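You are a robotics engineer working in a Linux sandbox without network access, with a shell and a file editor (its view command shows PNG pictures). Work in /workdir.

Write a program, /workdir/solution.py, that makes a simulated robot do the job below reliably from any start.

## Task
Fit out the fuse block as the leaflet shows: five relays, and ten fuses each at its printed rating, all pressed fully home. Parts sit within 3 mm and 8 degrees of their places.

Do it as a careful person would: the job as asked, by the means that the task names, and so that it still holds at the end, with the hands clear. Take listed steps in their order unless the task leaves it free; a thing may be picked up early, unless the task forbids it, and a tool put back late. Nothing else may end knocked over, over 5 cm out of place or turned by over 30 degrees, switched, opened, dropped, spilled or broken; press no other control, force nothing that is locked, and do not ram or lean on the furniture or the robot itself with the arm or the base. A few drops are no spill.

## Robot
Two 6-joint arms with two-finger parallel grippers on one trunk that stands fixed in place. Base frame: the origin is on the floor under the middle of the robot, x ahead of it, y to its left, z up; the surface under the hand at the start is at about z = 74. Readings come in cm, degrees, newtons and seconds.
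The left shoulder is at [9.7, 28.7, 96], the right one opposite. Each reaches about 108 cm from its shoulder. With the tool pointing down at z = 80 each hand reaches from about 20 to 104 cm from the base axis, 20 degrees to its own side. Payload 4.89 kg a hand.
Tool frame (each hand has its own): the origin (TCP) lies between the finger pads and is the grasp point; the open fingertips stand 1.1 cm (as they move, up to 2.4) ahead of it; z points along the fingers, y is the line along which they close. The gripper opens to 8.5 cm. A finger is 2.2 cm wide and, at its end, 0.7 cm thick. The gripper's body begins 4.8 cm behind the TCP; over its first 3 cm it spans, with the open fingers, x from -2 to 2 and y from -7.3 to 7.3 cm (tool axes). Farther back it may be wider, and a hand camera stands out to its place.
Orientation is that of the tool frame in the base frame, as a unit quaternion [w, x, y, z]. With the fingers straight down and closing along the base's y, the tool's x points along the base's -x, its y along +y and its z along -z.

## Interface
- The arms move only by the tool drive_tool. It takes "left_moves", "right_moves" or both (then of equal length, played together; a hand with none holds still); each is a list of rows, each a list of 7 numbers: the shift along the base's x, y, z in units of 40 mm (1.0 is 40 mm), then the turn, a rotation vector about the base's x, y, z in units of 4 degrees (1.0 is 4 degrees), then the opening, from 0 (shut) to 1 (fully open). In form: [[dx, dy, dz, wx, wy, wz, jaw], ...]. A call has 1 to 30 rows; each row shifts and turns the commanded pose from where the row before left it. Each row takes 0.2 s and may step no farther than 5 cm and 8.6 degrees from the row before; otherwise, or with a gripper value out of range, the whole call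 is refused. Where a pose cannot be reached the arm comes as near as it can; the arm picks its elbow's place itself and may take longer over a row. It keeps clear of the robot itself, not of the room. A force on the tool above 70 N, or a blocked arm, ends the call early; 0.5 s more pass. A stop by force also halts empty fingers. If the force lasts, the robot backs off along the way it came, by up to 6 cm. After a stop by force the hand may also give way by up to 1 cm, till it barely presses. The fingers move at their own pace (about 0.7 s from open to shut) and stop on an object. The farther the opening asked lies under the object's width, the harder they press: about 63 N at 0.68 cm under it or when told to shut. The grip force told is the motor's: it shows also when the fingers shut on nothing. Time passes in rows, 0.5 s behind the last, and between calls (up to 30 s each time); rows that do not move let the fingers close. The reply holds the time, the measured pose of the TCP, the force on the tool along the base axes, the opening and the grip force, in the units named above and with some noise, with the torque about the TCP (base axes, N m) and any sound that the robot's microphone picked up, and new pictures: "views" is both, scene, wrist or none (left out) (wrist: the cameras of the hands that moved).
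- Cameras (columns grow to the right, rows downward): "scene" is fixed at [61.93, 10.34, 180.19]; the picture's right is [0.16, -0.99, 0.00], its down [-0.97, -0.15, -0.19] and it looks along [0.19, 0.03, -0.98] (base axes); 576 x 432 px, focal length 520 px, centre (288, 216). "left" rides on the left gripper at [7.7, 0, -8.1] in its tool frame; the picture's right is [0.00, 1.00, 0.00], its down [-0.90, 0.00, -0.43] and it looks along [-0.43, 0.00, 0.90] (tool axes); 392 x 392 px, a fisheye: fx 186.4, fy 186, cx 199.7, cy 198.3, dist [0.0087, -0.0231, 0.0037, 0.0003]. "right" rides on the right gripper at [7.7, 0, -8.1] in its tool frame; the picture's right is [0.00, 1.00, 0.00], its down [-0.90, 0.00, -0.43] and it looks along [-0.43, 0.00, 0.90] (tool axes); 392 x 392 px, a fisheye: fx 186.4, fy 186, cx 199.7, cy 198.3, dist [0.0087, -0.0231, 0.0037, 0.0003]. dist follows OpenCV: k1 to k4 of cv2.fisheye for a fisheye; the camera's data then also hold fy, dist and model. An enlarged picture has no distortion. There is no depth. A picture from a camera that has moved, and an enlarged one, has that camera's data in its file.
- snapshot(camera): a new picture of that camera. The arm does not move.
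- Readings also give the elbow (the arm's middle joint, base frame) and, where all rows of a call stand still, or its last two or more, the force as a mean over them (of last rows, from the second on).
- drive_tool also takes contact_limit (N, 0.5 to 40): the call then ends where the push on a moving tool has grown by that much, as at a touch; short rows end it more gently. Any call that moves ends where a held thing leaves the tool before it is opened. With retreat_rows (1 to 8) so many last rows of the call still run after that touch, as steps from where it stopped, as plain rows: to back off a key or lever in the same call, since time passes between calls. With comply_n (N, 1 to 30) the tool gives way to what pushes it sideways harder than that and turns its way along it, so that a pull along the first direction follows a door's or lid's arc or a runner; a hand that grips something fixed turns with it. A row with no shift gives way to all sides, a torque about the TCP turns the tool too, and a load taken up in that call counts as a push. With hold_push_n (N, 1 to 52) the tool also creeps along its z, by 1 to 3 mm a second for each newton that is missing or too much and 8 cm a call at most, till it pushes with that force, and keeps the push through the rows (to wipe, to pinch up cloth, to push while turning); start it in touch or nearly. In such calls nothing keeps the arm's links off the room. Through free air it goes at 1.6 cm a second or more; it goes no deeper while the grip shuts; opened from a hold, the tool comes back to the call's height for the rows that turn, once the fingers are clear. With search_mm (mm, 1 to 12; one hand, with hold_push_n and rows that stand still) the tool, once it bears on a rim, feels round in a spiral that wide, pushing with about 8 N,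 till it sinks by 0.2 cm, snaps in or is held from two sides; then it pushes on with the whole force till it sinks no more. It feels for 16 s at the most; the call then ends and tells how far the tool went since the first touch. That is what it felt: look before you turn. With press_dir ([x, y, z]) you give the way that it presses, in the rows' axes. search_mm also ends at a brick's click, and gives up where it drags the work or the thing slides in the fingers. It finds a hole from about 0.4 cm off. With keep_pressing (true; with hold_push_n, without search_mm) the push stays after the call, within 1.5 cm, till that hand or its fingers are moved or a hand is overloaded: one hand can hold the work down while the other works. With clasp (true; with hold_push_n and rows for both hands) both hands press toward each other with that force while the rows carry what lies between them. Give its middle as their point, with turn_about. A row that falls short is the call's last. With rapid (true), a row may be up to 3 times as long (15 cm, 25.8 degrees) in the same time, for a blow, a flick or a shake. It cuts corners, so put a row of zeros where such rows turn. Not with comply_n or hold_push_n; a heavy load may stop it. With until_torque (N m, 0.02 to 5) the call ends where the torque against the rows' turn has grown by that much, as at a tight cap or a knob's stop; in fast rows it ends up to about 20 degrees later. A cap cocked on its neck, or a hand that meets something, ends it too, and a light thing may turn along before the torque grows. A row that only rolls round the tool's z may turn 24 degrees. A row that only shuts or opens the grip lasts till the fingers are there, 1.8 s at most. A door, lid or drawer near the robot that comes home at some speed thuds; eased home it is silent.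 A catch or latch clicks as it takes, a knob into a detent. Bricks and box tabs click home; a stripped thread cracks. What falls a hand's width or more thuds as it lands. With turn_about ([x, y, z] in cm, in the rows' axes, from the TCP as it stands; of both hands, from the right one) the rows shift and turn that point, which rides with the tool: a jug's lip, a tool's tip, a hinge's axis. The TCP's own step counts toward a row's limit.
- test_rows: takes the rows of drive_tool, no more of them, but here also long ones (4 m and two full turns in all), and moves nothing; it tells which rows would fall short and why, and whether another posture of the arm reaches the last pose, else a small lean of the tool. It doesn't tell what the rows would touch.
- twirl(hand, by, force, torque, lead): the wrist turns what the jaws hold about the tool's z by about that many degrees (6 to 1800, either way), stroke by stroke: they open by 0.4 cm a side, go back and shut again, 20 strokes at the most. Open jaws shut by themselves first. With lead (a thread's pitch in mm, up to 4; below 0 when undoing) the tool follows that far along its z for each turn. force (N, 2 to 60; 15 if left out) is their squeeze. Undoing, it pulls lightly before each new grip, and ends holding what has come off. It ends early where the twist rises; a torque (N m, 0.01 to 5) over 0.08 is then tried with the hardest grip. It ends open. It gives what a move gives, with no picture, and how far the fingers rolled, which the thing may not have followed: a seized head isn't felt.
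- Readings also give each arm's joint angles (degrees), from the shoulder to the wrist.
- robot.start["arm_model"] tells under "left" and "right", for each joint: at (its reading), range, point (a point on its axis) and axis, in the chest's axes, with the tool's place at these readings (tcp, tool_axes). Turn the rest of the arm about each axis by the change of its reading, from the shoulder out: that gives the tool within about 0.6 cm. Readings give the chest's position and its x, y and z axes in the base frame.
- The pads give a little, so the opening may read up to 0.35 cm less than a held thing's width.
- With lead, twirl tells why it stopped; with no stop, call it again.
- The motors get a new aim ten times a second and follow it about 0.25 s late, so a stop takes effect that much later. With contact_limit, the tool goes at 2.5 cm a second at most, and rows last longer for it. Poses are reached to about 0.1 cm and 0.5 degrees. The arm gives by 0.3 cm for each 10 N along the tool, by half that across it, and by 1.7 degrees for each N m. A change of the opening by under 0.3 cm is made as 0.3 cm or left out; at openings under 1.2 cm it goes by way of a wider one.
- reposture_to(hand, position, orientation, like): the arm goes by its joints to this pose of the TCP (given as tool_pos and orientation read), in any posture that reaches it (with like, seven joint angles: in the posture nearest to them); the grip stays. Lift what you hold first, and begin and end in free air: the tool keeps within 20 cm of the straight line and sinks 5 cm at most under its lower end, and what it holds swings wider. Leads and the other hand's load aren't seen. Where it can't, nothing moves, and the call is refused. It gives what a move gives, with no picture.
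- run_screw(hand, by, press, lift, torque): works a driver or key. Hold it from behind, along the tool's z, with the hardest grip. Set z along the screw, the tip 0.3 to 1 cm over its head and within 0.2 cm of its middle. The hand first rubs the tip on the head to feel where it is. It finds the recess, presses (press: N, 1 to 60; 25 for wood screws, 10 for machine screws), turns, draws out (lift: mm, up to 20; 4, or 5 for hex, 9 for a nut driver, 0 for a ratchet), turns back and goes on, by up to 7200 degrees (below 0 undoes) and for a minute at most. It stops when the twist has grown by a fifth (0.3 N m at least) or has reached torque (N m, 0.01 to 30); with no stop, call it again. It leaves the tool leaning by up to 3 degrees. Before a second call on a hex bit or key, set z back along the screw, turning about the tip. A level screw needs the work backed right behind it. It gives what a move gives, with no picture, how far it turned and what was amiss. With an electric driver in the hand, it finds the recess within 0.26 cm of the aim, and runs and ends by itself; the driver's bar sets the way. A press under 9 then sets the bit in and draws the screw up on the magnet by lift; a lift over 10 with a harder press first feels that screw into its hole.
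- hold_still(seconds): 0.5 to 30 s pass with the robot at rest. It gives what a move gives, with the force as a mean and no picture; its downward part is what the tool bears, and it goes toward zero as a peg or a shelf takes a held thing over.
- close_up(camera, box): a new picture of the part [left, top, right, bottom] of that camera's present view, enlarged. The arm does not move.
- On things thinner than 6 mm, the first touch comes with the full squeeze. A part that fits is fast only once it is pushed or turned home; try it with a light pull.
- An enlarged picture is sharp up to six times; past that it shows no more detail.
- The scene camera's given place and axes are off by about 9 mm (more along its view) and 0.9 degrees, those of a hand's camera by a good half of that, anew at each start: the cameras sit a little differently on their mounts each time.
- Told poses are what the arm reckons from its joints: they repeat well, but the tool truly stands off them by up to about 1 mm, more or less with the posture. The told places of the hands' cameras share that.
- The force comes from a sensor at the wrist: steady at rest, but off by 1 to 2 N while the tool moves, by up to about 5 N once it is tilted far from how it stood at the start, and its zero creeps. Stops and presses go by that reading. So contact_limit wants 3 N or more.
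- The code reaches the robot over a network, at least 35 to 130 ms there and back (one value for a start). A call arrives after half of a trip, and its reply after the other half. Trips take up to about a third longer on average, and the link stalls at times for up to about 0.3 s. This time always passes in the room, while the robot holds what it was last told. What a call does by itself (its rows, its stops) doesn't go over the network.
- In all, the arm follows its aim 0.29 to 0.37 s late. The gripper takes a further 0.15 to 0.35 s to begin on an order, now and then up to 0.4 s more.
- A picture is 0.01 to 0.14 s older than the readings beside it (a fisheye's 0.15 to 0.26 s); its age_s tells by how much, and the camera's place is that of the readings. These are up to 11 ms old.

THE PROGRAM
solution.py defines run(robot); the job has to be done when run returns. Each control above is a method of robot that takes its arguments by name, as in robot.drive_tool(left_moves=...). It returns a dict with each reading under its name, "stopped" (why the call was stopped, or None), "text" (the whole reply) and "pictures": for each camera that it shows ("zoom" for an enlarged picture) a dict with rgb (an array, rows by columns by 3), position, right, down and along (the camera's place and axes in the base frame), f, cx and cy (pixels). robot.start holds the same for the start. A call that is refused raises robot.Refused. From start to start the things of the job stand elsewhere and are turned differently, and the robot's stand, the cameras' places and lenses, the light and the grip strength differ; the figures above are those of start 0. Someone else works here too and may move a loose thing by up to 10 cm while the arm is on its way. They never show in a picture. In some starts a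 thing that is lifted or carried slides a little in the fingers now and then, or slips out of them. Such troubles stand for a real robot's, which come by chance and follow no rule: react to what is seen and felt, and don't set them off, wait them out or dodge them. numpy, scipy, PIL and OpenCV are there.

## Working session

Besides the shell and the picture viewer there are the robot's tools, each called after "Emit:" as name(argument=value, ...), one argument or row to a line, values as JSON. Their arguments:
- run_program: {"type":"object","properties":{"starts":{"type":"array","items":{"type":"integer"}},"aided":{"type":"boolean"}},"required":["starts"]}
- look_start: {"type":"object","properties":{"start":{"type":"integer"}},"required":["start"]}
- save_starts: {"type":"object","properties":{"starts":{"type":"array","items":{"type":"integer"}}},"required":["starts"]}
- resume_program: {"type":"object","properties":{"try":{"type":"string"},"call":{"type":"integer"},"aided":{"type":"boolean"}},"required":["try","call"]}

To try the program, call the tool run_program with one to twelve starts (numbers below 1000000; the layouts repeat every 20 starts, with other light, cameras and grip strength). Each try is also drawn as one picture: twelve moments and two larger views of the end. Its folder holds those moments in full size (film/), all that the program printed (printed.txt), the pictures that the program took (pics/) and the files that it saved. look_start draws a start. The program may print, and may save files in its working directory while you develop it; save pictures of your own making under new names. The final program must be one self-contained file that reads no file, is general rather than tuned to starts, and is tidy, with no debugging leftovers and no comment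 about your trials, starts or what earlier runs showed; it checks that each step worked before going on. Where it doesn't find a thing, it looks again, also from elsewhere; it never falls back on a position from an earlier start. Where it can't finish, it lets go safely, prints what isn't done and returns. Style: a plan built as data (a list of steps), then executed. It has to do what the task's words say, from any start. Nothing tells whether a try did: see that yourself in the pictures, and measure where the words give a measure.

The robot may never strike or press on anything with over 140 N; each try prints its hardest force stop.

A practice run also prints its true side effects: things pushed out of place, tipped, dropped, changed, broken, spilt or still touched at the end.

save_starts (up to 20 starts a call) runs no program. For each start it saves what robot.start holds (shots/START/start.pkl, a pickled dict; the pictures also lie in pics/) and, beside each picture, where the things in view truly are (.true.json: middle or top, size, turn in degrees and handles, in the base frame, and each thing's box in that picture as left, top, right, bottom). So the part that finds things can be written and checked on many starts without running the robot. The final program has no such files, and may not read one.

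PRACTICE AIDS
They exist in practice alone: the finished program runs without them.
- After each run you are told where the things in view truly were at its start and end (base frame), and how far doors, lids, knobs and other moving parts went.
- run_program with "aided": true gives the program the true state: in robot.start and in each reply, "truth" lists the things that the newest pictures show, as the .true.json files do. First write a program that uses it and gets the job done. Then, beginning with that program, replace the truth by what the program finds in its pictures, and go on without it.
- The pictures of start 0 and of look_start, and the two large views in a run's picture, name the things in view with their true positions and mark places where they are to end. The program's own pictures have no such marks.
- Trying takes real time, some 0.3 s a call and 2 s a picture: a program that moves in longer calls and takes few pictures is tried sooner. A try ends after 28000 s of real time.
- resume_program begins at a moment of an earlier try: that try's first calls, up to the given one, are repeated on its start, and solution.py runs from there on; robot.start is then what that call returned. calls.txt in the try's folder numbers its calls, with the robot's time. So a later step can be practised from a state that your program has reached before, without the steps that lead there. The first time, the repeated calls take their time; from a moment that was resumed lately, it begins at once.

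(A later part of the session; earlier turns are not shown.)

View /workdir/v/s0.png

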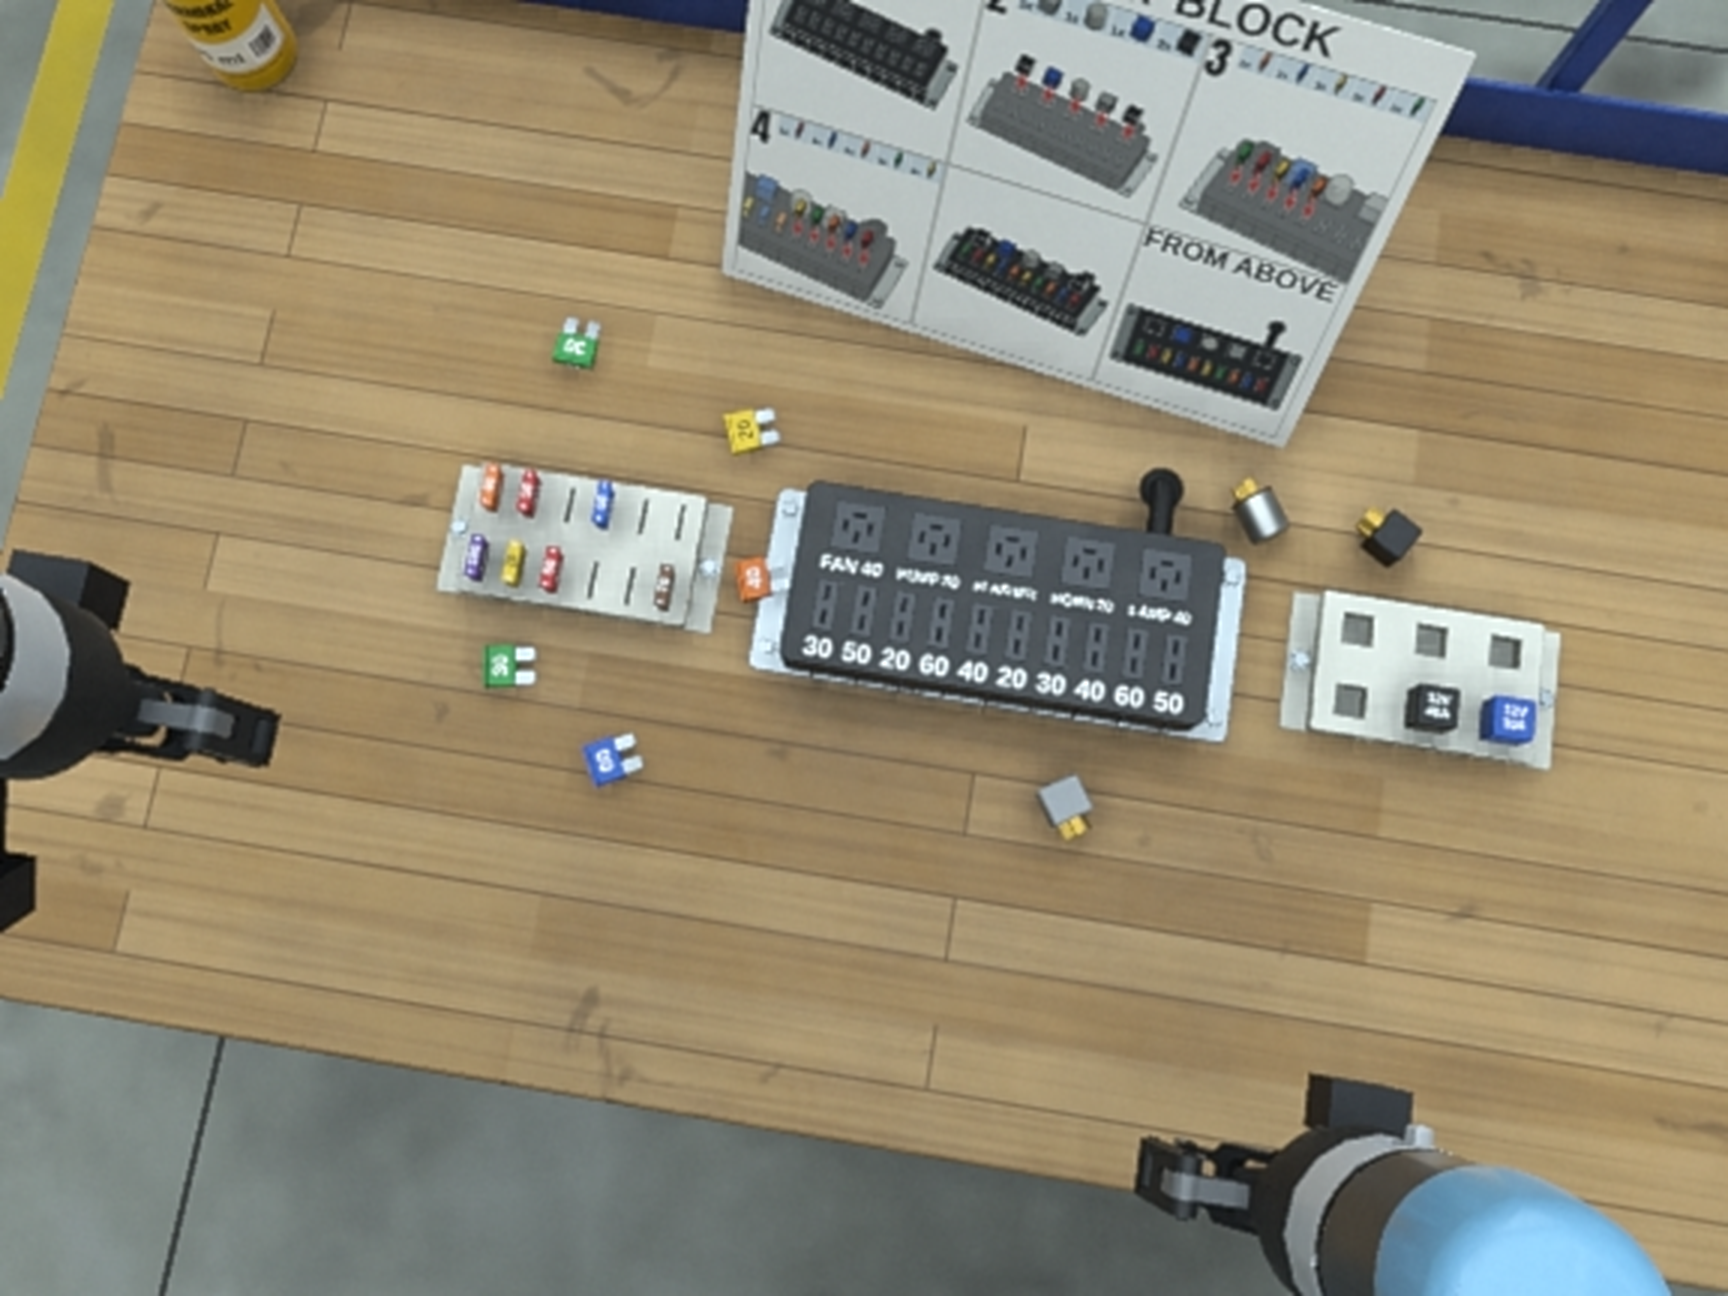

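View /workdir/v/m0.png

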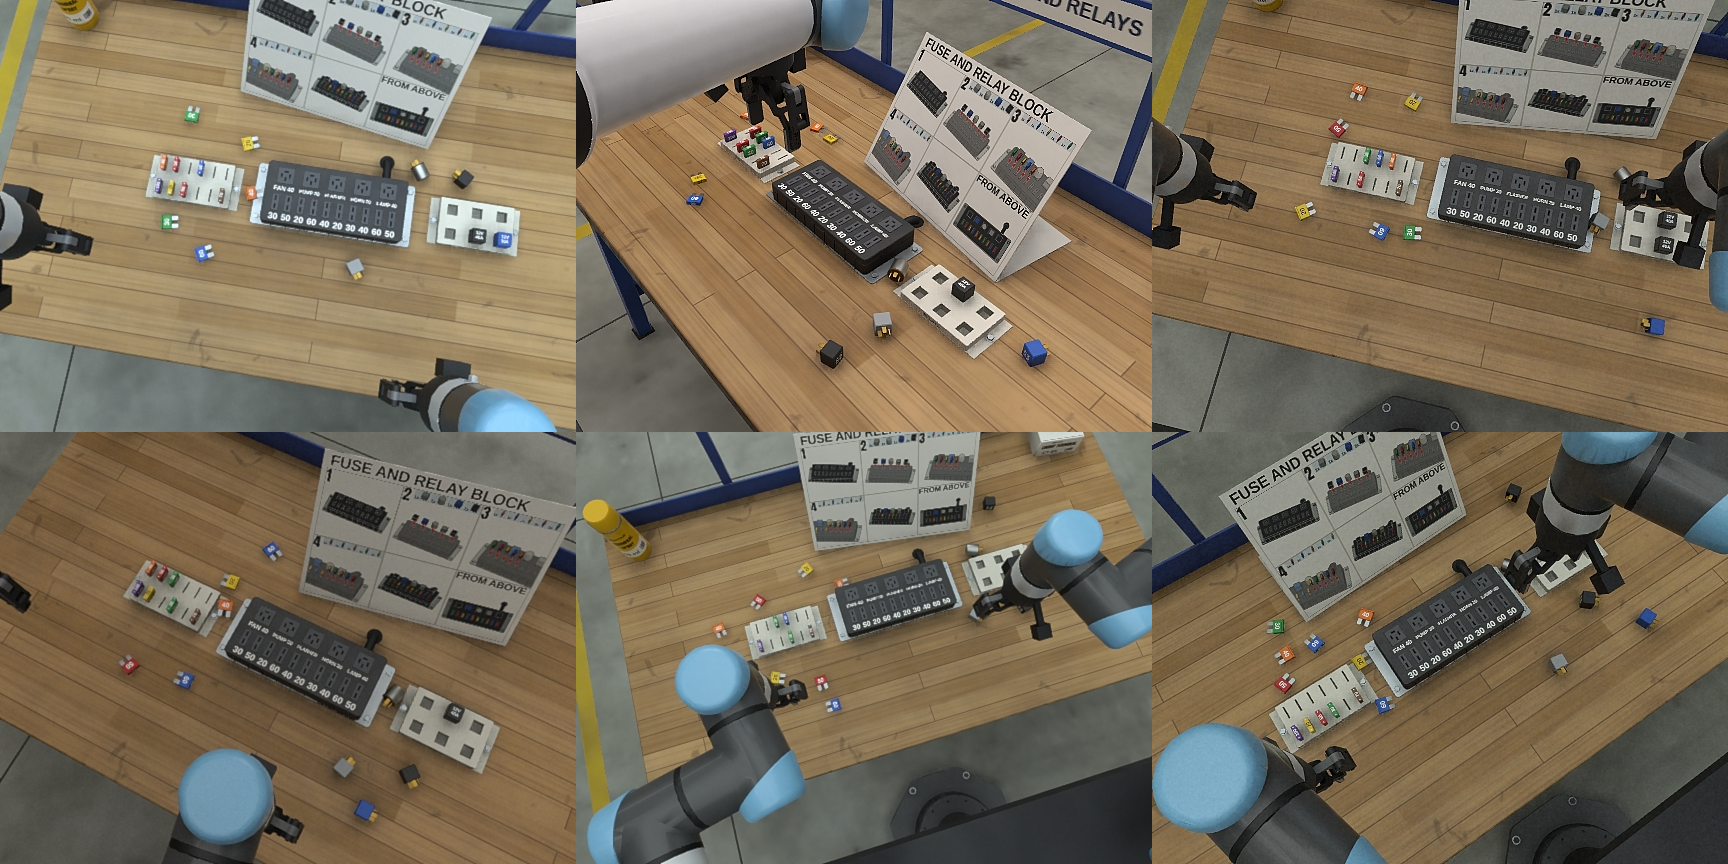

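View /workdir/v/m1.png

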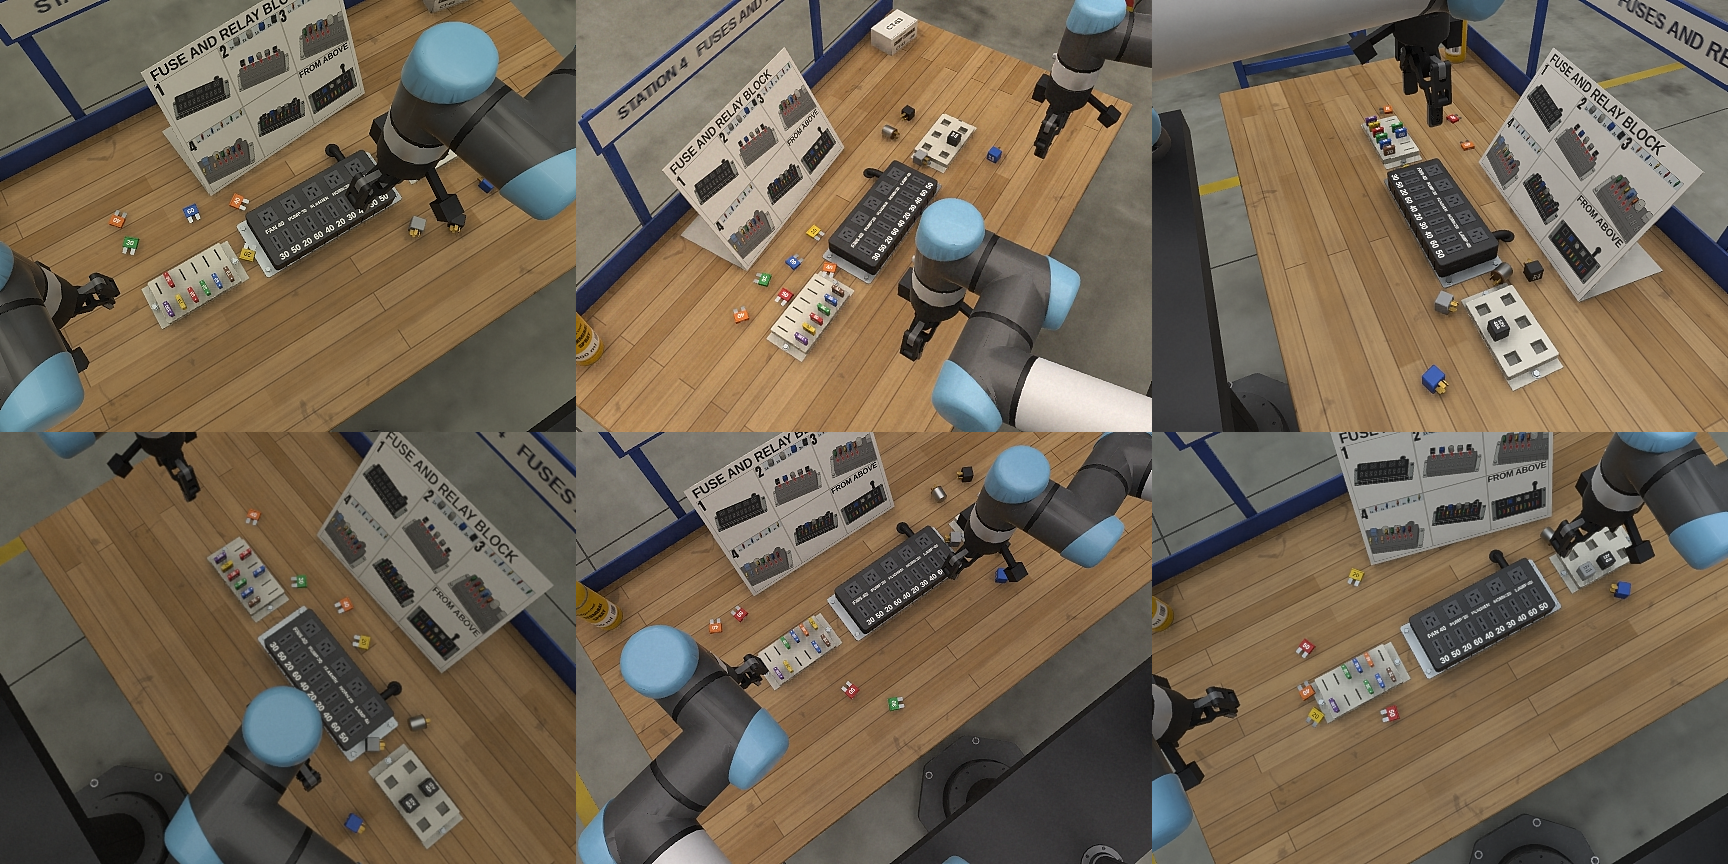

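View /workdir/v/m2.png

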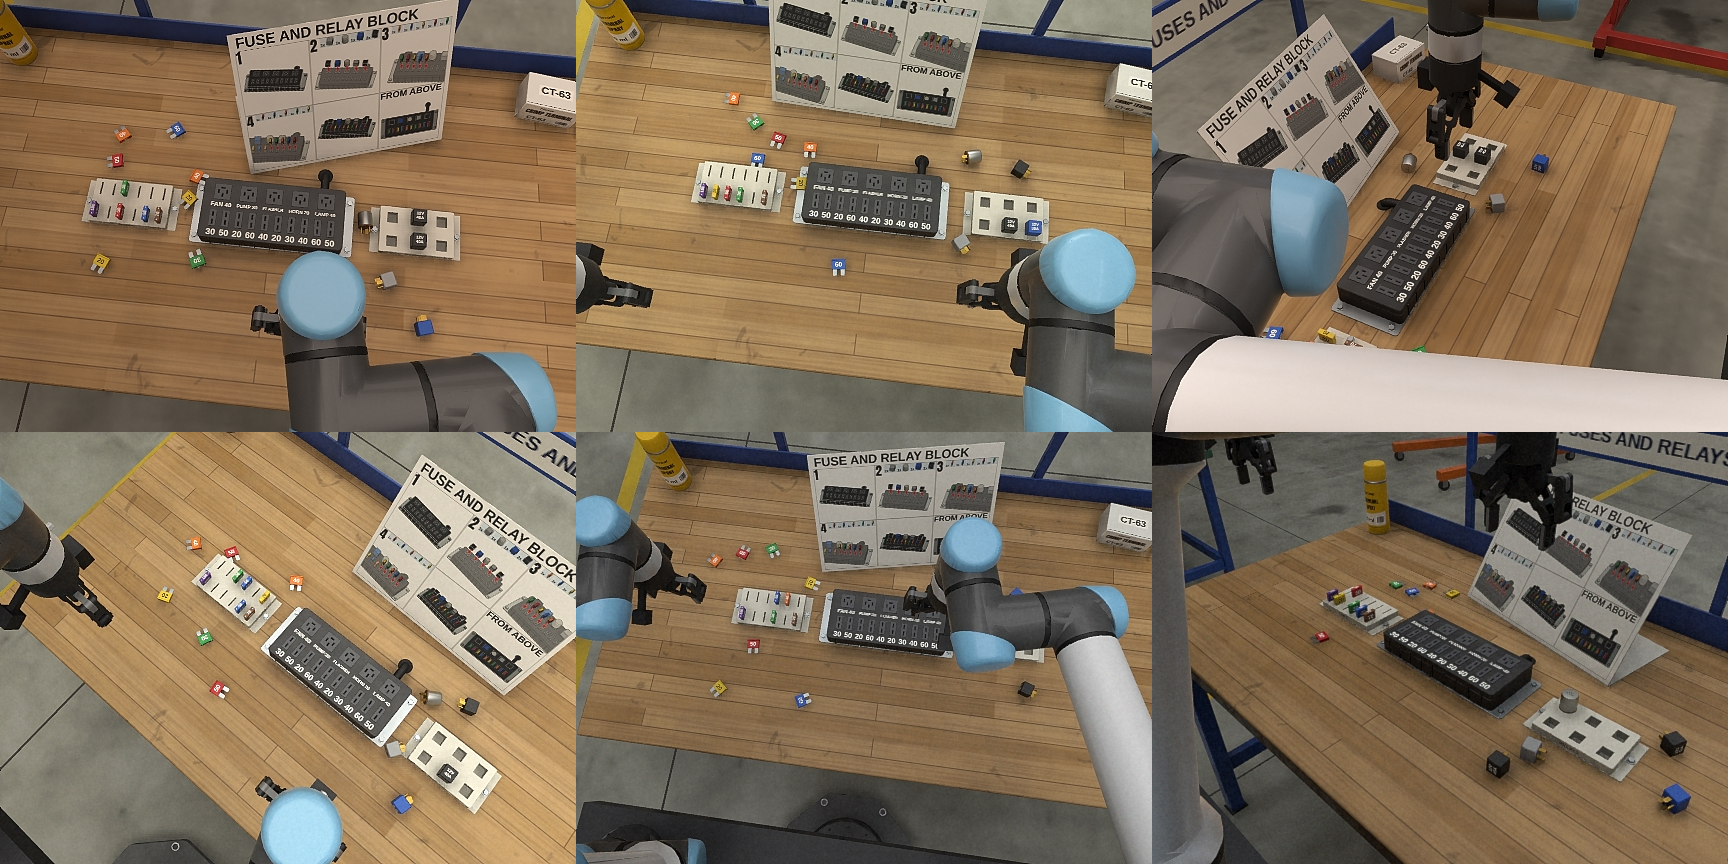

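```bash
cd /workdir; python3 -c "
import json,pickle
for k in range(20):
    s=pickle.load(open(f'shots/{k}/start.pkl','rb'))
    print('==',k,s['left_tool_pos'],s['right_tool_pos'],s['chest position'],s['chest axes'][0], s['pictures']['scene']['position'], s['pictures']['scene']['f'], s['pictures']['left']['f'], s['pictures']['left']['rgb'].shape)
    seen={}
    for c in ['scene','left','right']:
        for t in json.load(open(f'shots/{k}/pics/000_{c}.true.json'))['things']:
            seen[(t['name'],tuple(t['centre']))]=t
    print('  '+'; '.join(f\"{t['name'].replace(' fuse','F').replace(' relay','R').replace('round flasher','fl')} {t['centre'][0]:.0f},{t['centre'][1]:.0f},{t['centre'][2]} y{t['yaw']:.0f} t{t['tilt']}\" for _,t in sorted(seen.items())))
"
```

```text
== 0 [67.13, 44.9, 107.39] [55.07, -10.37, 103.98] [-0.01, -0.0, 96.0] [1.0, 0.0, 0.0] [ 61.93  10.34 180.19] 520.0 186.4 (392, 392, 3)
  blackR 84,-24,76.5 y-90 t0; blackR 96,-20,75.4 y59 t90; blueF 72,29,74.4 y-61 t88; blueF 89,33,76.2 y-90 t0; blueR 84,-29,76.5 y-90 t0; greenF 77,38,74.4 y-79 t88; greenF 101,38,74.4 y-3 t88; greyR 74,-1,75.4 y-145 t90; orangeF 86,22,74.7 y90 t96; orangeF 89,41,76.2 y-90 t0; purpleF 84,41,76.2 y-90 t0; redF 84,36,76.2 y-90 t0; redF 89,38,76.2 y-90 t0; flR 96,-12,75.5 y-145 t91; yellowF 84,38,76.2 y-90 t0; yellowF 97,24,74.4 y-67 t88
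== 1 [54.42, 44.41, 102.26] [55.82, -5.46, 104.93] [0.02, 0.01, 96.0] [1.0, 0.0, 0.0] [ 18.92 -67.82 151.06] 593.5 186.4 (392, 392, 3)
  blackR 50,-23,75.4 y107 t90; blackR 74,-29,76.5 y-90 t0; blueF 54,24,74.4 y42 t88; blueF 74,28,76.2 y-90 t0; blueR 74,-44,75.4 y-22 t90; greenF 69,28,76.2 y-90 t0; greenF 74,30,76.2 y-90 t0; greyR 60,-25,75.4 y-123 t90; orangeF 79,44,74.4 y20 t88; orangeF 88,28,74.4 y-66 t88; purpleF 69,36,76.2 y-90 t0; redF 69,30,76.2 y-90 t0; redF 74,33,76.2 y-90 t0; flR 70,-18,75.5 y116 t91; yellowF 57,30,74.4 y77 t88; yellowF 88,23,74.4 y3 t88
== 2 [55.63, 35.91, 100.88] [66.42, -27.6, 107.32] [-0.0, -0.0, 96.0] [1.0, 0.0, 0.0] [ 43.37  -2.02 179.09] 546.7 186.4 (392, 392, 3)
  blackR 69,-39,76.5 y-90 t0; blackR 74,-39,76.5 y-90 t0; blueF 60,15,74.4 y75 t88; blueF 74,18,76.2 y-90 t0; blueR 54,-40,75.4 y94 t90; greenF 61,8,74.4 y-81 t88; greenF 74,20,76.2 y-90 t0; greyR 71,-26,75.7 y-90 t93; orangeF 74,15,76.2 y-90 t0; orangeF 88,26,74.4 y171 t88; purpleF 69,26,76.2 y-90 t0; redF 69,20,76.2 y-90 t0; redF 80,28,74.4 y-28 t88; flR 81,-30,75.5 y47 t91; yellowF 61,30,74.4 y-52 t88; yellowF 88,14,74.4 y-18 t88
== 3 [62.0, 25.68, 105.24] [52.11, -20.62, 103.51] [-0.0, -0.0, 96.0] [1.0, 0.0, 0.0] [ 52.33 -27.26 177.87] 562.7 186.4 (392, 392, 3)
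  blackR 70,-42,75.4 y-130 t90; blackR 84,-44,76.5 y-90 t0; blueF 67,4,74.4 y95 t88; blueF 100,1,74.4 y-115 t88; blueR 61,-37,75.4 y-91 t90; greenF 79,13,76.2 y-90 t0; greenF 84,16,76.2 y-90 t0; greyR 66,-30,75.4 y-14 t90; orangeF 84,4,74.6 y-99 t85; orangeF 84,21,76.2 y-90 t0; purpleF 79,21,76.2 y-90 t0; redF 65,15,74.4 y69 t88; redF 84,18,76.2 y-90 t0; flR 82,-33,75.5 y-19 t91; yellowF 79,18,76.2 y-90 t0; yellowF 90,6,74.4 y97 t88
== 4 [48.8, 37.04, 107.84] [55.05, -10.57, 101.68] [-0.0, 0.01, 96.0] [1.0, 0.0, 0.0] [ 35.54  23.09 184.01] 445.6 186.4 (392, 392, 3)
  blackR 60,-27,75.4 y-78 t90; blackR 91,-28,75.4 y-16 t90; blueF 50,28,74.4 y90 t88; blueF 74,33,76.2 y-90 t0; blueR 71,-35,75.8 y-115 t90; greenF 69,33,76.2 y-90 t0; greenF 74,36,76.2 y-90 t0; greyR 61,-14,75.4 y-141 t90; orangeF 77,50,74.4 y-170 t88; orangeF 80,17,74.4 y-87 t88; purpleF 69,41,76.2 y-90 t0; redF 56,29,74.4 y-179 t88; redF 81,39,74.4 y129 t88; flR 78,-19,75.5 y69 t91; yellowF 61,39,74.4 y-115 t88; yellowF 86,25,74.4 y113 t88
== 5 [48.13, 39.55, 107.11] [55.89, -3.78, 108.38] [0.0, 0.0, 96.0] [1.0, 0.0, 0.0] [ 36.24  26.96 175.09] 516.1 186.4 (392, 392, 3)
  blackR 55,-23,75.4 y-131 t90; blackR 85,-24,75.4 y122 t90; blueF 60,24,74.5 y-103 t80; blueF 79,30,74.4 y15 t88; blueR 45,-30,75.4 y-160 t90; greenF 64,33,76.2 y-90 t0; greenF 86,34,74.4 y61 t88; greyR 48,-9,75.4 y173 t90; orangeF 78,18,74.4 y129 t88; orangeF 80,36,74.4 y90 t88; purpleF 64,41,76.2 y-90 t0; redF 64,36,76.2 y-90 t0; redF 75,38,74.4 y-71 t88; flR 70,-14,75.5 y-53 t91; yellowF 64,38,76.2 y-90 t0; yellowF 70,23,74.5 y-89 t79
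== 6 [68.58, 30.08, 100.06] [59.89, -16.67, 108.88] [0.0, 0.0, 96.0] [1.0, 0.0, 0.0] [ 42.59  10.94 175.43] 519.3 186.4 (392, 392, 3)
  blackR 55,-37,75.4 y133 t90; blackR 74,-44,76.5 y-90 t0; blueF 69,10,76.2 y-90 t0; blueF 85,8,74.4 y174 t88; blueR 59,-48,75.4 y13 t90; greenF 69,13,76.2 y-90 t0; greenF 85,22,74.4 y140 t88; greyR 58,-30,75.4 y131 t90; orangeF 82,-2,74.4 y-144 t88; orangeF 92,21,74.4 y-49 t88; purpleF 69,21,76.2 y-90 t0; redF 69,16,76.2 y-90 t0; redF 74,18,76.2 y-90 t0; flR 74,-34,75.5 y108 t91; yellowF 69,18,76.2 y-90 t0; yellowF 72,2,74.6 y90 t94
== 7 [54.22, 31.44, 104.13] [54.17, -14.34, 106.02] [-0.01, -0.0, 96.0] [1.0, 0.0, 0.0] [ 41.33  70.12 190.01] 593.5 186.4 (392, 392, 3)
  blackR 79,-29,76.5 y-90 t0; blackR 94,-32,75.4 y85 t90; blueF 79,25,76.2 y-90 t0; blueF 92,21,74.4 y-100 t88; blueR 68,-32,75.4 y-95 t90; greenF 79,28,76.2 y-90 t0; greenF 96,28,74.4 y18 t88; greyR 83,-20,75.7 y89 t90; orangeF 84,18,74.5 y44 t87; orangeF 94,38,74.4 y-36 t88; purpleF 79,36,76.2 y-90 t0; redF 79,30,76.2 y-90 t0; redF 89,29,74.4 y89 t88; flR 94,-24,75.5 y-2 t91; yellowF 79,33,76.2 y-90 t0; yellowF 93,12,74.4 y175 t88
== 8 [63.64, 43.98, 102.53] [55.73, -6.0, 107.62] [-0.01, 0.0, 96.0] [1.0, 0.0, 0.0] [ 33.19 -61.72 145.72] 464.8 186.4 (392, 392, 3)
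  blackR 59,-29,76.5 y-90 t0; blackR 72,-20,75.4 y86 t90; blueF 59,25,76.2 y-90 t0; blueF 64,28,76.2 y-90 t0; blueR 46,-32,75.4 y-67 t90; greenF 59,28,76.2 y-90 t0; greenF 64,30,76.2 y-90 t0; greyR 54,-20,75.4 y-49 t90; orangeF 65,42,74.4 y167 t88; orangeF 78,20,74.4 y87 t88; purpleF 59,36,76.2 y-90 t0; redF 59,30,76.2 y-90 t0; redF 80,32,74.4 y14 t88; flR 66,-19,75.5 y-67 t91; yellowF 59,33,76.2 y-90 t0; yellowF 61,18,74.6 y103 t83
== 9 [67.57, 37.95, 99.72] [54.71, -12.24, 102.16] [0.01, 0.01, 95.99] [1.0, 0.0, 0.0] [ 51.45 -16.26 177.08] 492.5 186.4 (392, 392, 3)
  blackR 69,-34,76.5 y-90 t0; blackR 74,-34,76.5 y-90 t0; blueF 69,20,76.2 y-90 t0; blueF 74,23,76.2 y-90 t0; blueR 58,-31,75.4 y-67 t90; greenF 69,23,76.2 y-90 t0; greenF 80,17,74.4 y147 t88; greyR 71,-22,75.7 y-98 t90; orangeF 81,36,74.4 y-145 t88; orangeF 85,6,74.4 y169 t88; purpleF 69,31,76.2 y-90 t0; redF 69,26,76.2 y-90 t0; redF 74,28,76.2 y-90 t0; flR 81,-24,75.5 y52 t91; yellowF 69,28,76.2 y-90 t0; yellowF 83,-3,74.4 y130 t88
== 10 [57.76, 37.84, 107.61] [54.78, -11.92, 99.74] [-0.0, 0.01, 96.01] [1.0, 0.0, 0.0] [ 35.97  27.   185.59] 478.3 186.4 (392, 392, 3)
  blackR 59,-31,75.4 y92 t90; blackR 79,-36,75.4 y62 t90; blueF 64,20,76.2 y-90 t0; blueF 69,23,76.2 y-90 t0; blueR 52,-27,75.4 y-131 t90; greenF 43,13,74.4 y-115 t88; greenF 69,26,76.2 y-90 t0; greyR 67,-23,75.6 y-90 t94; orangeF 69,20,76.2 y-90 t0; orangeF 83,37,74.4 y-28 t88; purpleF 64,31,76.2 y-90 t0; redF 52,20,74.4 y13 t88; redF 82,30,74.4 y13 t88; flR 79,-28,75.5 y173 t91; yellowF 64,28,76.2 y-90 t0; yellowF 69,18,76.2 y-90 t0
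== 11 [69.7, 35.36, 105.08] [67.86, -30.01, 104.57] [0.0, 0.0, 95.99] [1.0, 0.0, 0.0] [ 46.77   8.05 180.81] 508.0 186.4 (392, 392, 3)
  blackR 69,-44,76.5 y-90 t0; blackR 82,-53,75.4 y-40 t90; blueF 69,10,76.2 y-90 t0; blueF 74,13,76.2 y-90 t0; blueR 62,-44,75.4 y51 t90; greenF 69,13,76.2 y-90 t0; greenF 74,16,76.2 y-90 t0; greyR 69,-39,76.5 y-90 t0; orangeF 74,10,76.2 y-90 t0; orangeF 75,25,74.6 y78 t88; purpleF 69,21,76.2 y-90 t0; redF 62,12,74.4 y78 t88; redF 83,21,74.4 y115 t88; flR 80,-37,75.5 y11 t91; yellowF 69,26,74.5 y116 t79; yellowF 93,5,74.4 y130 t88
== 12 [69.99, 33.95, 105.13] [56.57, -17.91, 103.61] [-0.01, 0.0, 96.01] [1.0, 0.0, 0.0] [ 47.54 -14.67 177.58] 523.6 186.4 (392, 392, 3)
  blackR 79,-39,76.5 y-90 t0; blackR 84,-39,76.5 y-90 t0; blueF 79,15,76.2 y-90 t0; blueF 99,13,74.4 y130 t88; blueR 63,-41,75.4 y17 t90; greenF 72,4,74.4 y27 t88; greenF 84,20,76.2 y-90 t0; greyR 71,-33,75.4 y113 t90; orangeF 89,6,74.6 y1 t92; orangeF 97,25,74.4 y40 t88; purpleF 79,26,76.2 y-90 t0; redF 79,20,76.2 y-90 t0; redF 91,25,74.4 y105 t88; flR 82,-29,75.5 y-83 t91; yellowF 68,23,74.4 y160 t88; yellowF 84,8,74.6 y90 t86
== 13 [57.93, 25.67, 106.49] [62.95, -30.26, 109.32] [-0.01, -0.01, 96.0] [1.0, 0.0, 0.0] [ 52.39 -10.89 183.5 ] 528.0 186.4 (392, 392, 3)
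  blackR 84,-39,76.5 y-90 t0; blackR 97,-42,75.4 y-116 t90; blueF 72,-5,74.4 y-172 t88; blueF 93,16,74.4 y180 t88; blueR 84,-44,76.5 y-90 t0; greenF 84,18,76.2 y-90 t0; greenF 102,18,74.4 y44 t88; greyR 79,-30,75.4 y-141 t90; orangeF 97,5,74.4 y-178 t88; orangeF 107,25,74.4 y90 t88; purpleF 84,26,76.2 y-90 t0; redF 84,20,76.2 y-90 t0; redF 98,12,74.4 y167 t88; flR 99,-30,75.5 y-75 t91; yellowF 84,23,76.2 y-90 t0; yellowF 89,6,74.7 y90 t88
== 14 [66.5, 41.05, 105.23] [64.97, -10.86, 99.54] [-0.0, 0.01, 95.99] [1.0, 0.0, 0.0] [ 34.29  56.68 157.34] 593.5 186.4 (392, 392, 3)
  blackR 69,-34,76.5 y-90 t0; blackR 74,-34,76.5 y-90 t0; blueF 69,20,76.2 y-90 t0; blueF 84,20,74.4 y17 t88; blueR 58,-39,75.4 y-94 t90; greenF 60,14,74.4 y141 t88; greenF 74,26,76.2 y-90 t0; greyR 62,-23,75.4 y36 t90; orangeF 74,20,76.2 y-90 t0; orangeF 92,21,74.4 y-143 t88; purpleF 69,31,76.2 y-90 t0; redF 69,26,76.2 y-90 t0; redF 79,39,74.4 y-160 t88; flR 83,-28,75.5 y107 t91; yellowF 62,35,74.4 y66 t88; yellowF 74,18,76.2 y-90 t0
== 15 [57.54, 34.76, 106.32] [54.85, -11.46, 100.67] [0.01, -0.0, 96.02] [1.0, 0.0, 0.0] [ 56.    -9.02 178.05] 499.3 186.4 (392, 392, 3)
  blackR 79,-29,76.5 y-90 t0; blackR 93,-25,75.4 y107 t90; blueF 79,25,76.2 y-90 t0; blueF 84,28,76.2 y-90 t0; blueR 69,-26,75.4 y-14 t90; greenF 69,28,74.4 y66 t88; greenF 84,30,76.2 y-90 t0; greyR 77,-19,75.4 y-116 t90; orangeF 84,45,74.4 y139 t88; orangeF 92,20,74.4 y-147 t88; purpleF 79,36,76.2 y-90 t0; redF 63,17,74.4 y-82 t88; redF 88,36,74.4 y-117 t88; flR 90,-18,75.5 y33 t91; yellowF 71,41,74.4 y20 t88; yellowF 84,23,76.2 y-90 t0
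== 16 [58.98, 37.0, 99.96] [60.35, -14.87, 102.93] [-0.01, -0.0, 96.0] [1.0, 0.0, 0.0] [ 29.81  -4.91 187.63] 481.4 186.4 (392, 392, 3)
  blackR 54,-40,75.4 y-109 t90; blackR 69,-34,76.5 y-90 t0; blueF 45,13,74.4 y-61 t88; blueF 69,23,76.2 y-90 t0; blueR 77,-35,75.4 y141 t90; greenF 64,23,76.2 y-90 t0; greenF 83,27,74.4 y-146 t88; greyR 63,-23,75.5 y-90 t83; orangeF 69,20,76.2 y-90 t0; orangeF 78,42,74.4 y63 t88; purpleF 64,31,76.2 y-90 t0; redF 57,27,74.4 y-173 t88; redF 81,34,74.4 y-18 t88; flR 69,-29,76.8 y-90 t0; yellowF 45,34,74.4 y140 t88; yellowF 75,15,74.4 y-105 t88
== 17 [55.63, 40.07, 102.8] [62.27, -20.28, 107.68] [0.02, -0.02, 96.0] [1.0, 0.0, 0.0] [  4.01 -60.94 138.2 ] 527.4 186.4 (392, 392, 3)
  blackR 51,-28,75.4 y1 t90; blackR 74,-46,75.4 y66 t90; blueF 64,20,76.2 y-90 t0; blueF 80,21,74.4 y-109 t88; blueR 63,-51,75.4 y161 t90; greenF 64,23,76.2 y-90 t0; greenF 81,27,74.4 y-5 t88; greyR 57,-31,75.4 y-76 t90; orangeF 76,12,74.4 y73 t88; orangeF 86,21,74.4 y9 t88; purpleF 64,31,76.2 y-90 t0; redF 53,22,74.4 y166 t88; redF 69,28,76.2 y-90 t0; flR 69,-29,76.8 y-90 t0; yellowF 64,28,76.2 y-90 t0; yellowF 86,14,74.4 y86 t88
== 18 [65.51, 38.53, 103.92] [58.57, -16.82, 103.11] [-0.01, -0.0, 95.99] [1.0, 0.0, 0.0] [ 33.51  21.2  180.35] 494.2 186.4 (392, 392, 3)
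  blackR 58,-35,75.4 y-1 t90; blackR 82,-30,75.4 y-157 t90; blueF 64,25,76.2 y-90 t0; blueF 76,23,74.4 y-9 t88; blueR 64,-34,76.5 y-90 t0; greenF 48,15,74.4 y90 t88; greenF 73,29,74.4 y-177 t88; greyR 52,-24,75.4 y-174 t90; orangeF 68,19,74.6 y-90 t95; orangeF 79,34,74.4 y-154 t88; purpleF 64,36,76.2 y-90 t0; redF 64,30,76.2 y-90 t0; redF 69,33,76.2 y-90 t0; flR 78,-15,75.5 y169 t91; yellowF 59,37,74.4 y66 t88; yellowF 76,15,74.4 y114 t88
== 19 [44.97, 42.98, 104.79] [55.91, -3.88, 106.69] [0.01, 0.0, 95.98] [1.0, 0.0, 0.0] [ 39.26 -65.2  146.13] 448.4 186.4 (392, 392, 3)
  blackR 74,-24,76.5 y-90 t0; blackR 87,-20,75.4 y165 t90; blueF 74,30,76.2 y-90 t0; blueF 84,36,74.4 y26 t88; blueR 71,-37,75.4 y79 t90; greenF 74,33,76.2 y-90 t0; greenF 94,40,74.4 y-109 t88; greyR 74,-19,76.5 y-90 t0; orangeF 84,47,74.4 y-75 t88; orangeF 91,33,74.4 y-178 t88; purpleF 74,41,76.2 y-90 t0; redF 74,36,76.2 y-90 t0; redF 84,42,74.4 y83 t88; flR 80,-13,75.5 y85 t91; yellowF 77,46,74.5 y139 t80; yellowF 83,25,74.4 y158 t88
```

```bash
cd /workdir; cat > solution.py <<'EOF'
import numpy as np, time, os, sys
from scipy.spatial.transform import Rotation as Rot
def quat2R(q): return Rot.from_quat([q[1],q[2],q[3],q[0]]).as_matrix()
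DOWN=np.diag([-1.,1,-1])
def run(robot):
    print(os.getcwd(), os.listdir('.'), sys.version, os.cpu_count())
    st={'r':robot.start}
    def move(h,p,R,jaw=1.0,**kw):
        r=st['r']; p0=np.array(r[h+'_tool_pos']); R0=quat2R(r[h+'_orientation'])
        d=np.array(p)-p0; w=Rot.from_matrix(R@R0.T).as_rotvec(degrees=True)
        n=int(max(2,np.ceil(np.linalg.norm(d)/4),np.ceil(np.linalg.norm(w)/7)))
        rows=[list(d/n/4)+list(w/n/4)+[jaw]]*n
        r=robot.drive_tool(**{h+'_moves':rows},**kw); st['r']=r
        print(h,p,r['clock'],r[h+'_tool_pos'],r[h+'_orientation'],r[h+'_joint angles'],r['stopped'])
        return r
    t=time.time()
    z=robot.close_up(camera='scene',box=[240,0,500,150]); print(z['text'], {k:(v if k!='rgb' else v.shape) for k,v in z['pictures']['zoom'].items()}, time.time()-t)
    robot.close_up(camera='scene',box=[360,70,456,142])
    robot.close_up(camera='scene',box=[260,155,356,227])
    robot.close_up(camera='scene',box=[330,165,426,237])
    robot.close_up(camera='scene',box=[145,145,241,217])
    robot.close_up(camera='scene',box=[425,190,521,262])
    robot.close_up(camera='scene',box=[395,140,491,212])
    r=move('left',[88,36,88],DOWN,views='wrist'); print(r['text'])
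    z=robot.close_up(camera='left',box=[130,130,270,270]); print(z['text'], {k:(v if k!='rgb' else v.shape) for k,v in z['pictures']['zoom'].items()})
    r=move('right',[86,-5,90],DOWN,views='wrist')
    z=robot.close_up(camera='right',box=[130,130,270,270])
    z=robot.close_up(camera='right',box=[167,167,233,233]); print(z['text'], {k:(v if k!='rgb' else v.shape) for k,v in z['pictures']['zoom'].items()})
    r=move('right',[90,-24,86],DOWN,views='wrist')
    z=robot.close_up(camera='right',box=[130,100,270,240])
    r=move('right',[77,-3,80],DOWN,views='wrist')
    z=robot.close_up(camera='right',box=[130,100,270,240])
    print(robot.test_rows(right_moves=[[10,0,0,0,0,0,1]]))
EOF
```

```text
(no output)
```

Emit:
run_program(
  starts=[0],
)

```text
start 0: the program ran to its end; ended at 12 s after 17 calls; force stops 0; side effects: none; picture: runs/002_start0/film.png
truly, at the start (base frame, cm): green fuse middle [101.3, 37.6, 74.4], turned -3.0 degrees; red fuse middle [84.0, 35.5, 76.2], turned -90.0 degrees; yellow fuse middle [96.8, 24.1, 74.4], turned -67.0 degrees; blue fuse middle [72.3, 29.4, 74.4], turned -61.0 degrees; orange fuse middle [89.0, 40.7, 76.2], turned -90.0 degrees; yellow fuse middle [84.0, 38.1, 76.2], turned -90.0 degrees; green fuse middle [77.4, 37.7, 74.4], turned -79.0 degrees; orange fuse middle [86.3, 21.5, 74.7], turned 90.0 degrees; blue fuse middle [89.0, 32.9, 76.2], turned -90.0 degrees; red fuse middle [89.0, 38.1, 76.2], turned -90.0 degrees; black relay middle [96.1, -20.4, 75.4], turned 59.0 degrees; blue relay middle [84.0, -29.2, 76.5], turned -90.0 degrees; round flasher relay middle [96.3, -11.6, 75.5], turned -145.0 degrees; grey relay middle [73.7, -1.4, 75.4], turned -145.0 degrees; black relay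 middle [84.0, -24.2, 76.5], turned -90.0 degrees; purple fuse middle [84.0, 40.7, 76.2], turned -90.0 degrees
truly, at the end (base frame, cm): green fuse middle [101.3, 37.6, 74.4], turned -3.0 degrees; red fuse middle [84.0, 35.5, 76.2], turned -90.0 degrees; yellow fuse middle [96.8, 24.1, 74.4], turned -67.0 degrees; blue fuse middle [72.3, 29.4, 74.4], turned -61.0 degrees; orange fuse middle [89.0, 40.7, 76.2], turned -90.0 degrees; yellow fuse middle [84.0, 38.1, 76.2], turned -90.0 degrees; green fuse middle [77.4, 37.7, 74.4], turned -79.0 degrees; orange fuse middle [86.3, 21.5, 74.7], turned 90.0 degrees; blue fuse middle [89.0, 32.9, 76.2], turned -90.0 degrees; red fuse middle [89.0, 38.1, 76.2], turned -90.0 degrees; black relay middle [96.1, -20.4, 75.4], turned 59.0 degrees; blue relay middle [84.0, -29.2, 76.5], turned -90.0 degrees; round flasher relay middle [96.3, -11.6, 75.5], turned -145.0 degrees; grey relay middle [73.7, -1.4, 75.4], turned -145.0 degrees; black relay middle [84.0, -24.2, 76.5], turned -90.0 degrees; purple fuse middle [84.0, 40.7, 76.2], turned -90.0 degrees
as an f, cx and cy of its own {'position': array([ 61.93,  10.34, 180.19]), 'right': array([ 0.1561, -0.9877,  0.    ]), 'down': array([-0.9702, -0.1534, -0.1875]), 'along': array([ 0.1852,  0.0293, -0.9823]), 'f': 1152.1, 'cx': 106.3, 'cy': 478.5, 'age_s': 0.03, 'rgb': (432, 576, 3)} 0.4786643981933594
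left [88, 36, 88] 3.7 [88.05, 36.13, 88.1] [-0.001, 0.0, 1.0, 0.0] [-5.3, 51.6, 0.0, 53.2, 104.7, 90.0, -5.3] None
clock: 3.7
left_tool_pos: [88.05, 36.13, 88.1]
left_orientation: [-0.001, 0.0, 1.0, 0.0]
left_force: [0.1, 0.3, -0.2]
left_torque: [-0.03, 0.0, 0.0]
left_width: 8.53
left_gripper_force: 0.0
left_joint angles: [-5.3, 51.6, 0.0, 53.2, 104.7, 90.0, -5.3]
left_elbow: [39.3, 44.38, 122.38]
right_tool_pos: [55.07, -10.36, 103.98]
right_orientation: [0.0, 0.0, 1.0, 0.0]
right_force: [0.8, 0.3, -0.6]
right_torque: [-0.05, 0.1, -0.01]
right_width: 8.53
right_gripper_force: 0.0
right_joint angles: [19.5, 11.9, 0.0, 92.0, 103.9, 90.0, 19.5]
right_elbow: [13.97, -38.41, 137.6]
left joints allow a turn about the tool's z of: [170.0, -180.0]
chest position: [-0.01, -0.0, 96.0]
chest axes: [[1.0, 0.0, 0.0], [0.0, 1.0, 0.0], [0.0, 0.0, 1.0]]
2.53 times; it has an f, cx and cy of its own {'position': array([80.35, 36.07, 96.37]), 'right': array([7.0e-04, 1.0e+00, 1.1e-03]), 'down': array([ 0.9046, -0.0011,  0.4262]), 'along': array([ 4.262e-01,  7.000e-04, -9.046e-01]), 'f': 471.0, 'cx': 194.9, 'cy': 190.4, 'age_s': 0.202, 'rgb': (392, 392, 3)}
right [86, -5, 90] 6.3 [86.01, -4.95, 90.07] [-0.001, 0.0, 1.0, 0.0] [16.1, 63.3, 0.0, 27.8, 91.1, 90.0, 16.1] None
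5.80 times; it has an f, cx and cy of its own {'position': array([78.29, -5.09, 98.32]), 'right': array([4.0e-04, 1.0e+00, 1.5e-03]), 'down': array([ 0.9037, -0.0011,  0.4282]), 'along': array([ 0.4282,  0.0012, -0.9037]), 'f': 1081.2, 'cx': 194.0, 'cy': 185.3, 'age_s': 0.196, 'rgb': (392, 392, 3)}
right [90, -24, 86] 9.1 [90.02, -23.9, 86.01] [0.0, 0.0, 1.0, 0.0] [3.2, 59.0, 0.0, 42.3, 101.3, 90.0, 3.2] None
right [77, -3, 80] 12.2 [77.02, -3.12, 79.93] [0.0, 0.0, 1.0, 0.001] [19.2, 54.1, 0.0, 61.3, 115.4, 90.0, 19.2] None
{'stopped': None, 'text': 'right hand would fall short: row 1 (row 1: joint 3 at its end (1 is at the shoulder); short by 27.1 cm and 0.0 degrees; no clear posture reaches the last pose from here)', 'right hand would fall short': 'row 1 (row 1: joint 3 at its end (1 is at the shoulder); short by 27.1 cm and 0.0 degrees; no clear posture reaches the last pose from here)', 'pictures': {}}
```

```bash
cd /workdir; ls -R runs | head -80; cat runs/002_start0/printed.txt | head -5; cat runs/002_start0/calls.txt; cat > mont.py <<'EOF'
import sys
from PIL import Image, ImageDraw
def mont(files,out,cols=3,scale=1.0,label=True):
    ims=[Image.open(f).convert('RGB') for f in files]
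    ims=[i.resize((int(i.width*scale),int(i.height*scale)),Image.LANCZOS) for i in ims]
    w=max(i.width for i in ims);h=max(i.height for i in ims)
    M=Image.new('RGB',(w*cols,h*((len(ims)+cols-1)//cols)))
    for k,i in enumerate(ims):
        if label: ImageDraw.Draw(i).text((2,2),files[k].split('/')[-1],fill=(255,0,255))
        M.paste(i,((k%cols)*w,(k//cols)*h))
    M.save(out)
if __name__=='__main__':
    mont(sys.argv[4:],sys.argv[1],int(sys.argv[2]),float(sys.argv[3]))
EOF
```

```text
runs:
002_start0

runs/002_start0:
calls.txt
film
film.png
pics
printed.txt
solution.py

runs/002_start0/film:
00_0s.png
01_0s.png
02_6s.png
03_6s.png
04_6s.png
05_6s.png
06_12s.png
07_12s.png
08_12s.png
09_12s.png
10_12s.png
11_12s.png

runs/002_start0/pics:
000_left.json
000_left.png
000_right.json
000_right.png
000_scene.json
000_scene.png
001_zoom.json
001_zoom.png
002_zoom.json
002_zoom.png
003_zoom.json
003_zoom.png
004_zoom.json
004_zoom.png
005_zoom.json
005_zoom.png
006_zoom.json
006_zoom.png
007_zoom.json
007_zoom.png
008_left.json
008_left.png
009_zoom.json
009_zoom.png
010_right.json
010_right.png
012_zoom.json
012_zoom.png
013_zoom.json
013_zoom.png
014_right.json
014_right.png
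015_zoom.json
015_zoom.png
016_right.json
016_right.png
018_zoom.json
018_zoom.png
/workdir/runs/002_start0 ['.link', 'solution.py', 'printed.txt', 'pics'] 3.13.15 (main, Aug  5 2026, 12:25:43) [GCC 15.3.0] 2
2.22 times; it has an f, cx and cy of its own {'position': array([ 61.93,  10.34, 180.19]), 'right': array([ 0.1561, -0.9877,  0.    ]), 'down': array([-0.9702, -0.1534, -0.1875]), 'along': array([ 0.1852,  0.0293, -0.9823]), 'f': 1152.1, 'cx': 106.3, 'cy': 478.5, 'age_s': 0.03, 'rgb': (432, 576, 3)} 0.4786643981933594
left [88, 36, 88] 3.7 [88.05, 36.13, 88.1] [-0.001, 0.0, 1.0, 0.0] [-5.3, 51.6, 0.0, 53.2, 104.7, 90.0, -5.3] None
clock: 3.7
left_tool_pos: [88.05, 36.13, 88.1]
1 0.1 s close_up
2 0.1 s close_up
3 0.2 s close_up
4 0.3 s close_up
5 0.4 s close_up
6 0.4 s close_up
7 0.5 s close_up
8 3.7 s drive_tool
9 3.8 s close_up
10 6.3 s drive_tool
11 6.3 s close_up
12 6.5 s close_up
13 9.1 s drive_tool
14 9.2 s close_up
15 12.2 s drive_tool
16 12.2 s close_up
17 12.3 s test_rows
```

```bash
cd /workdir; P=runs/002_start0/pics; python3 mont.py v/a.png 3 1 $P/00[1-4]_zoom.png $P/00[56]_zoom.png; python3 mont.py v/b.png 3 1.4 $P/008_left.png $P/009_zoom.png $P/010_right.png $P/012_zoom.png $P/013_zoom.png $P/014_right.png $P/015_zoom.png $P/016_right.png $P/018_zoom.png
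```

```text
(no output)
```

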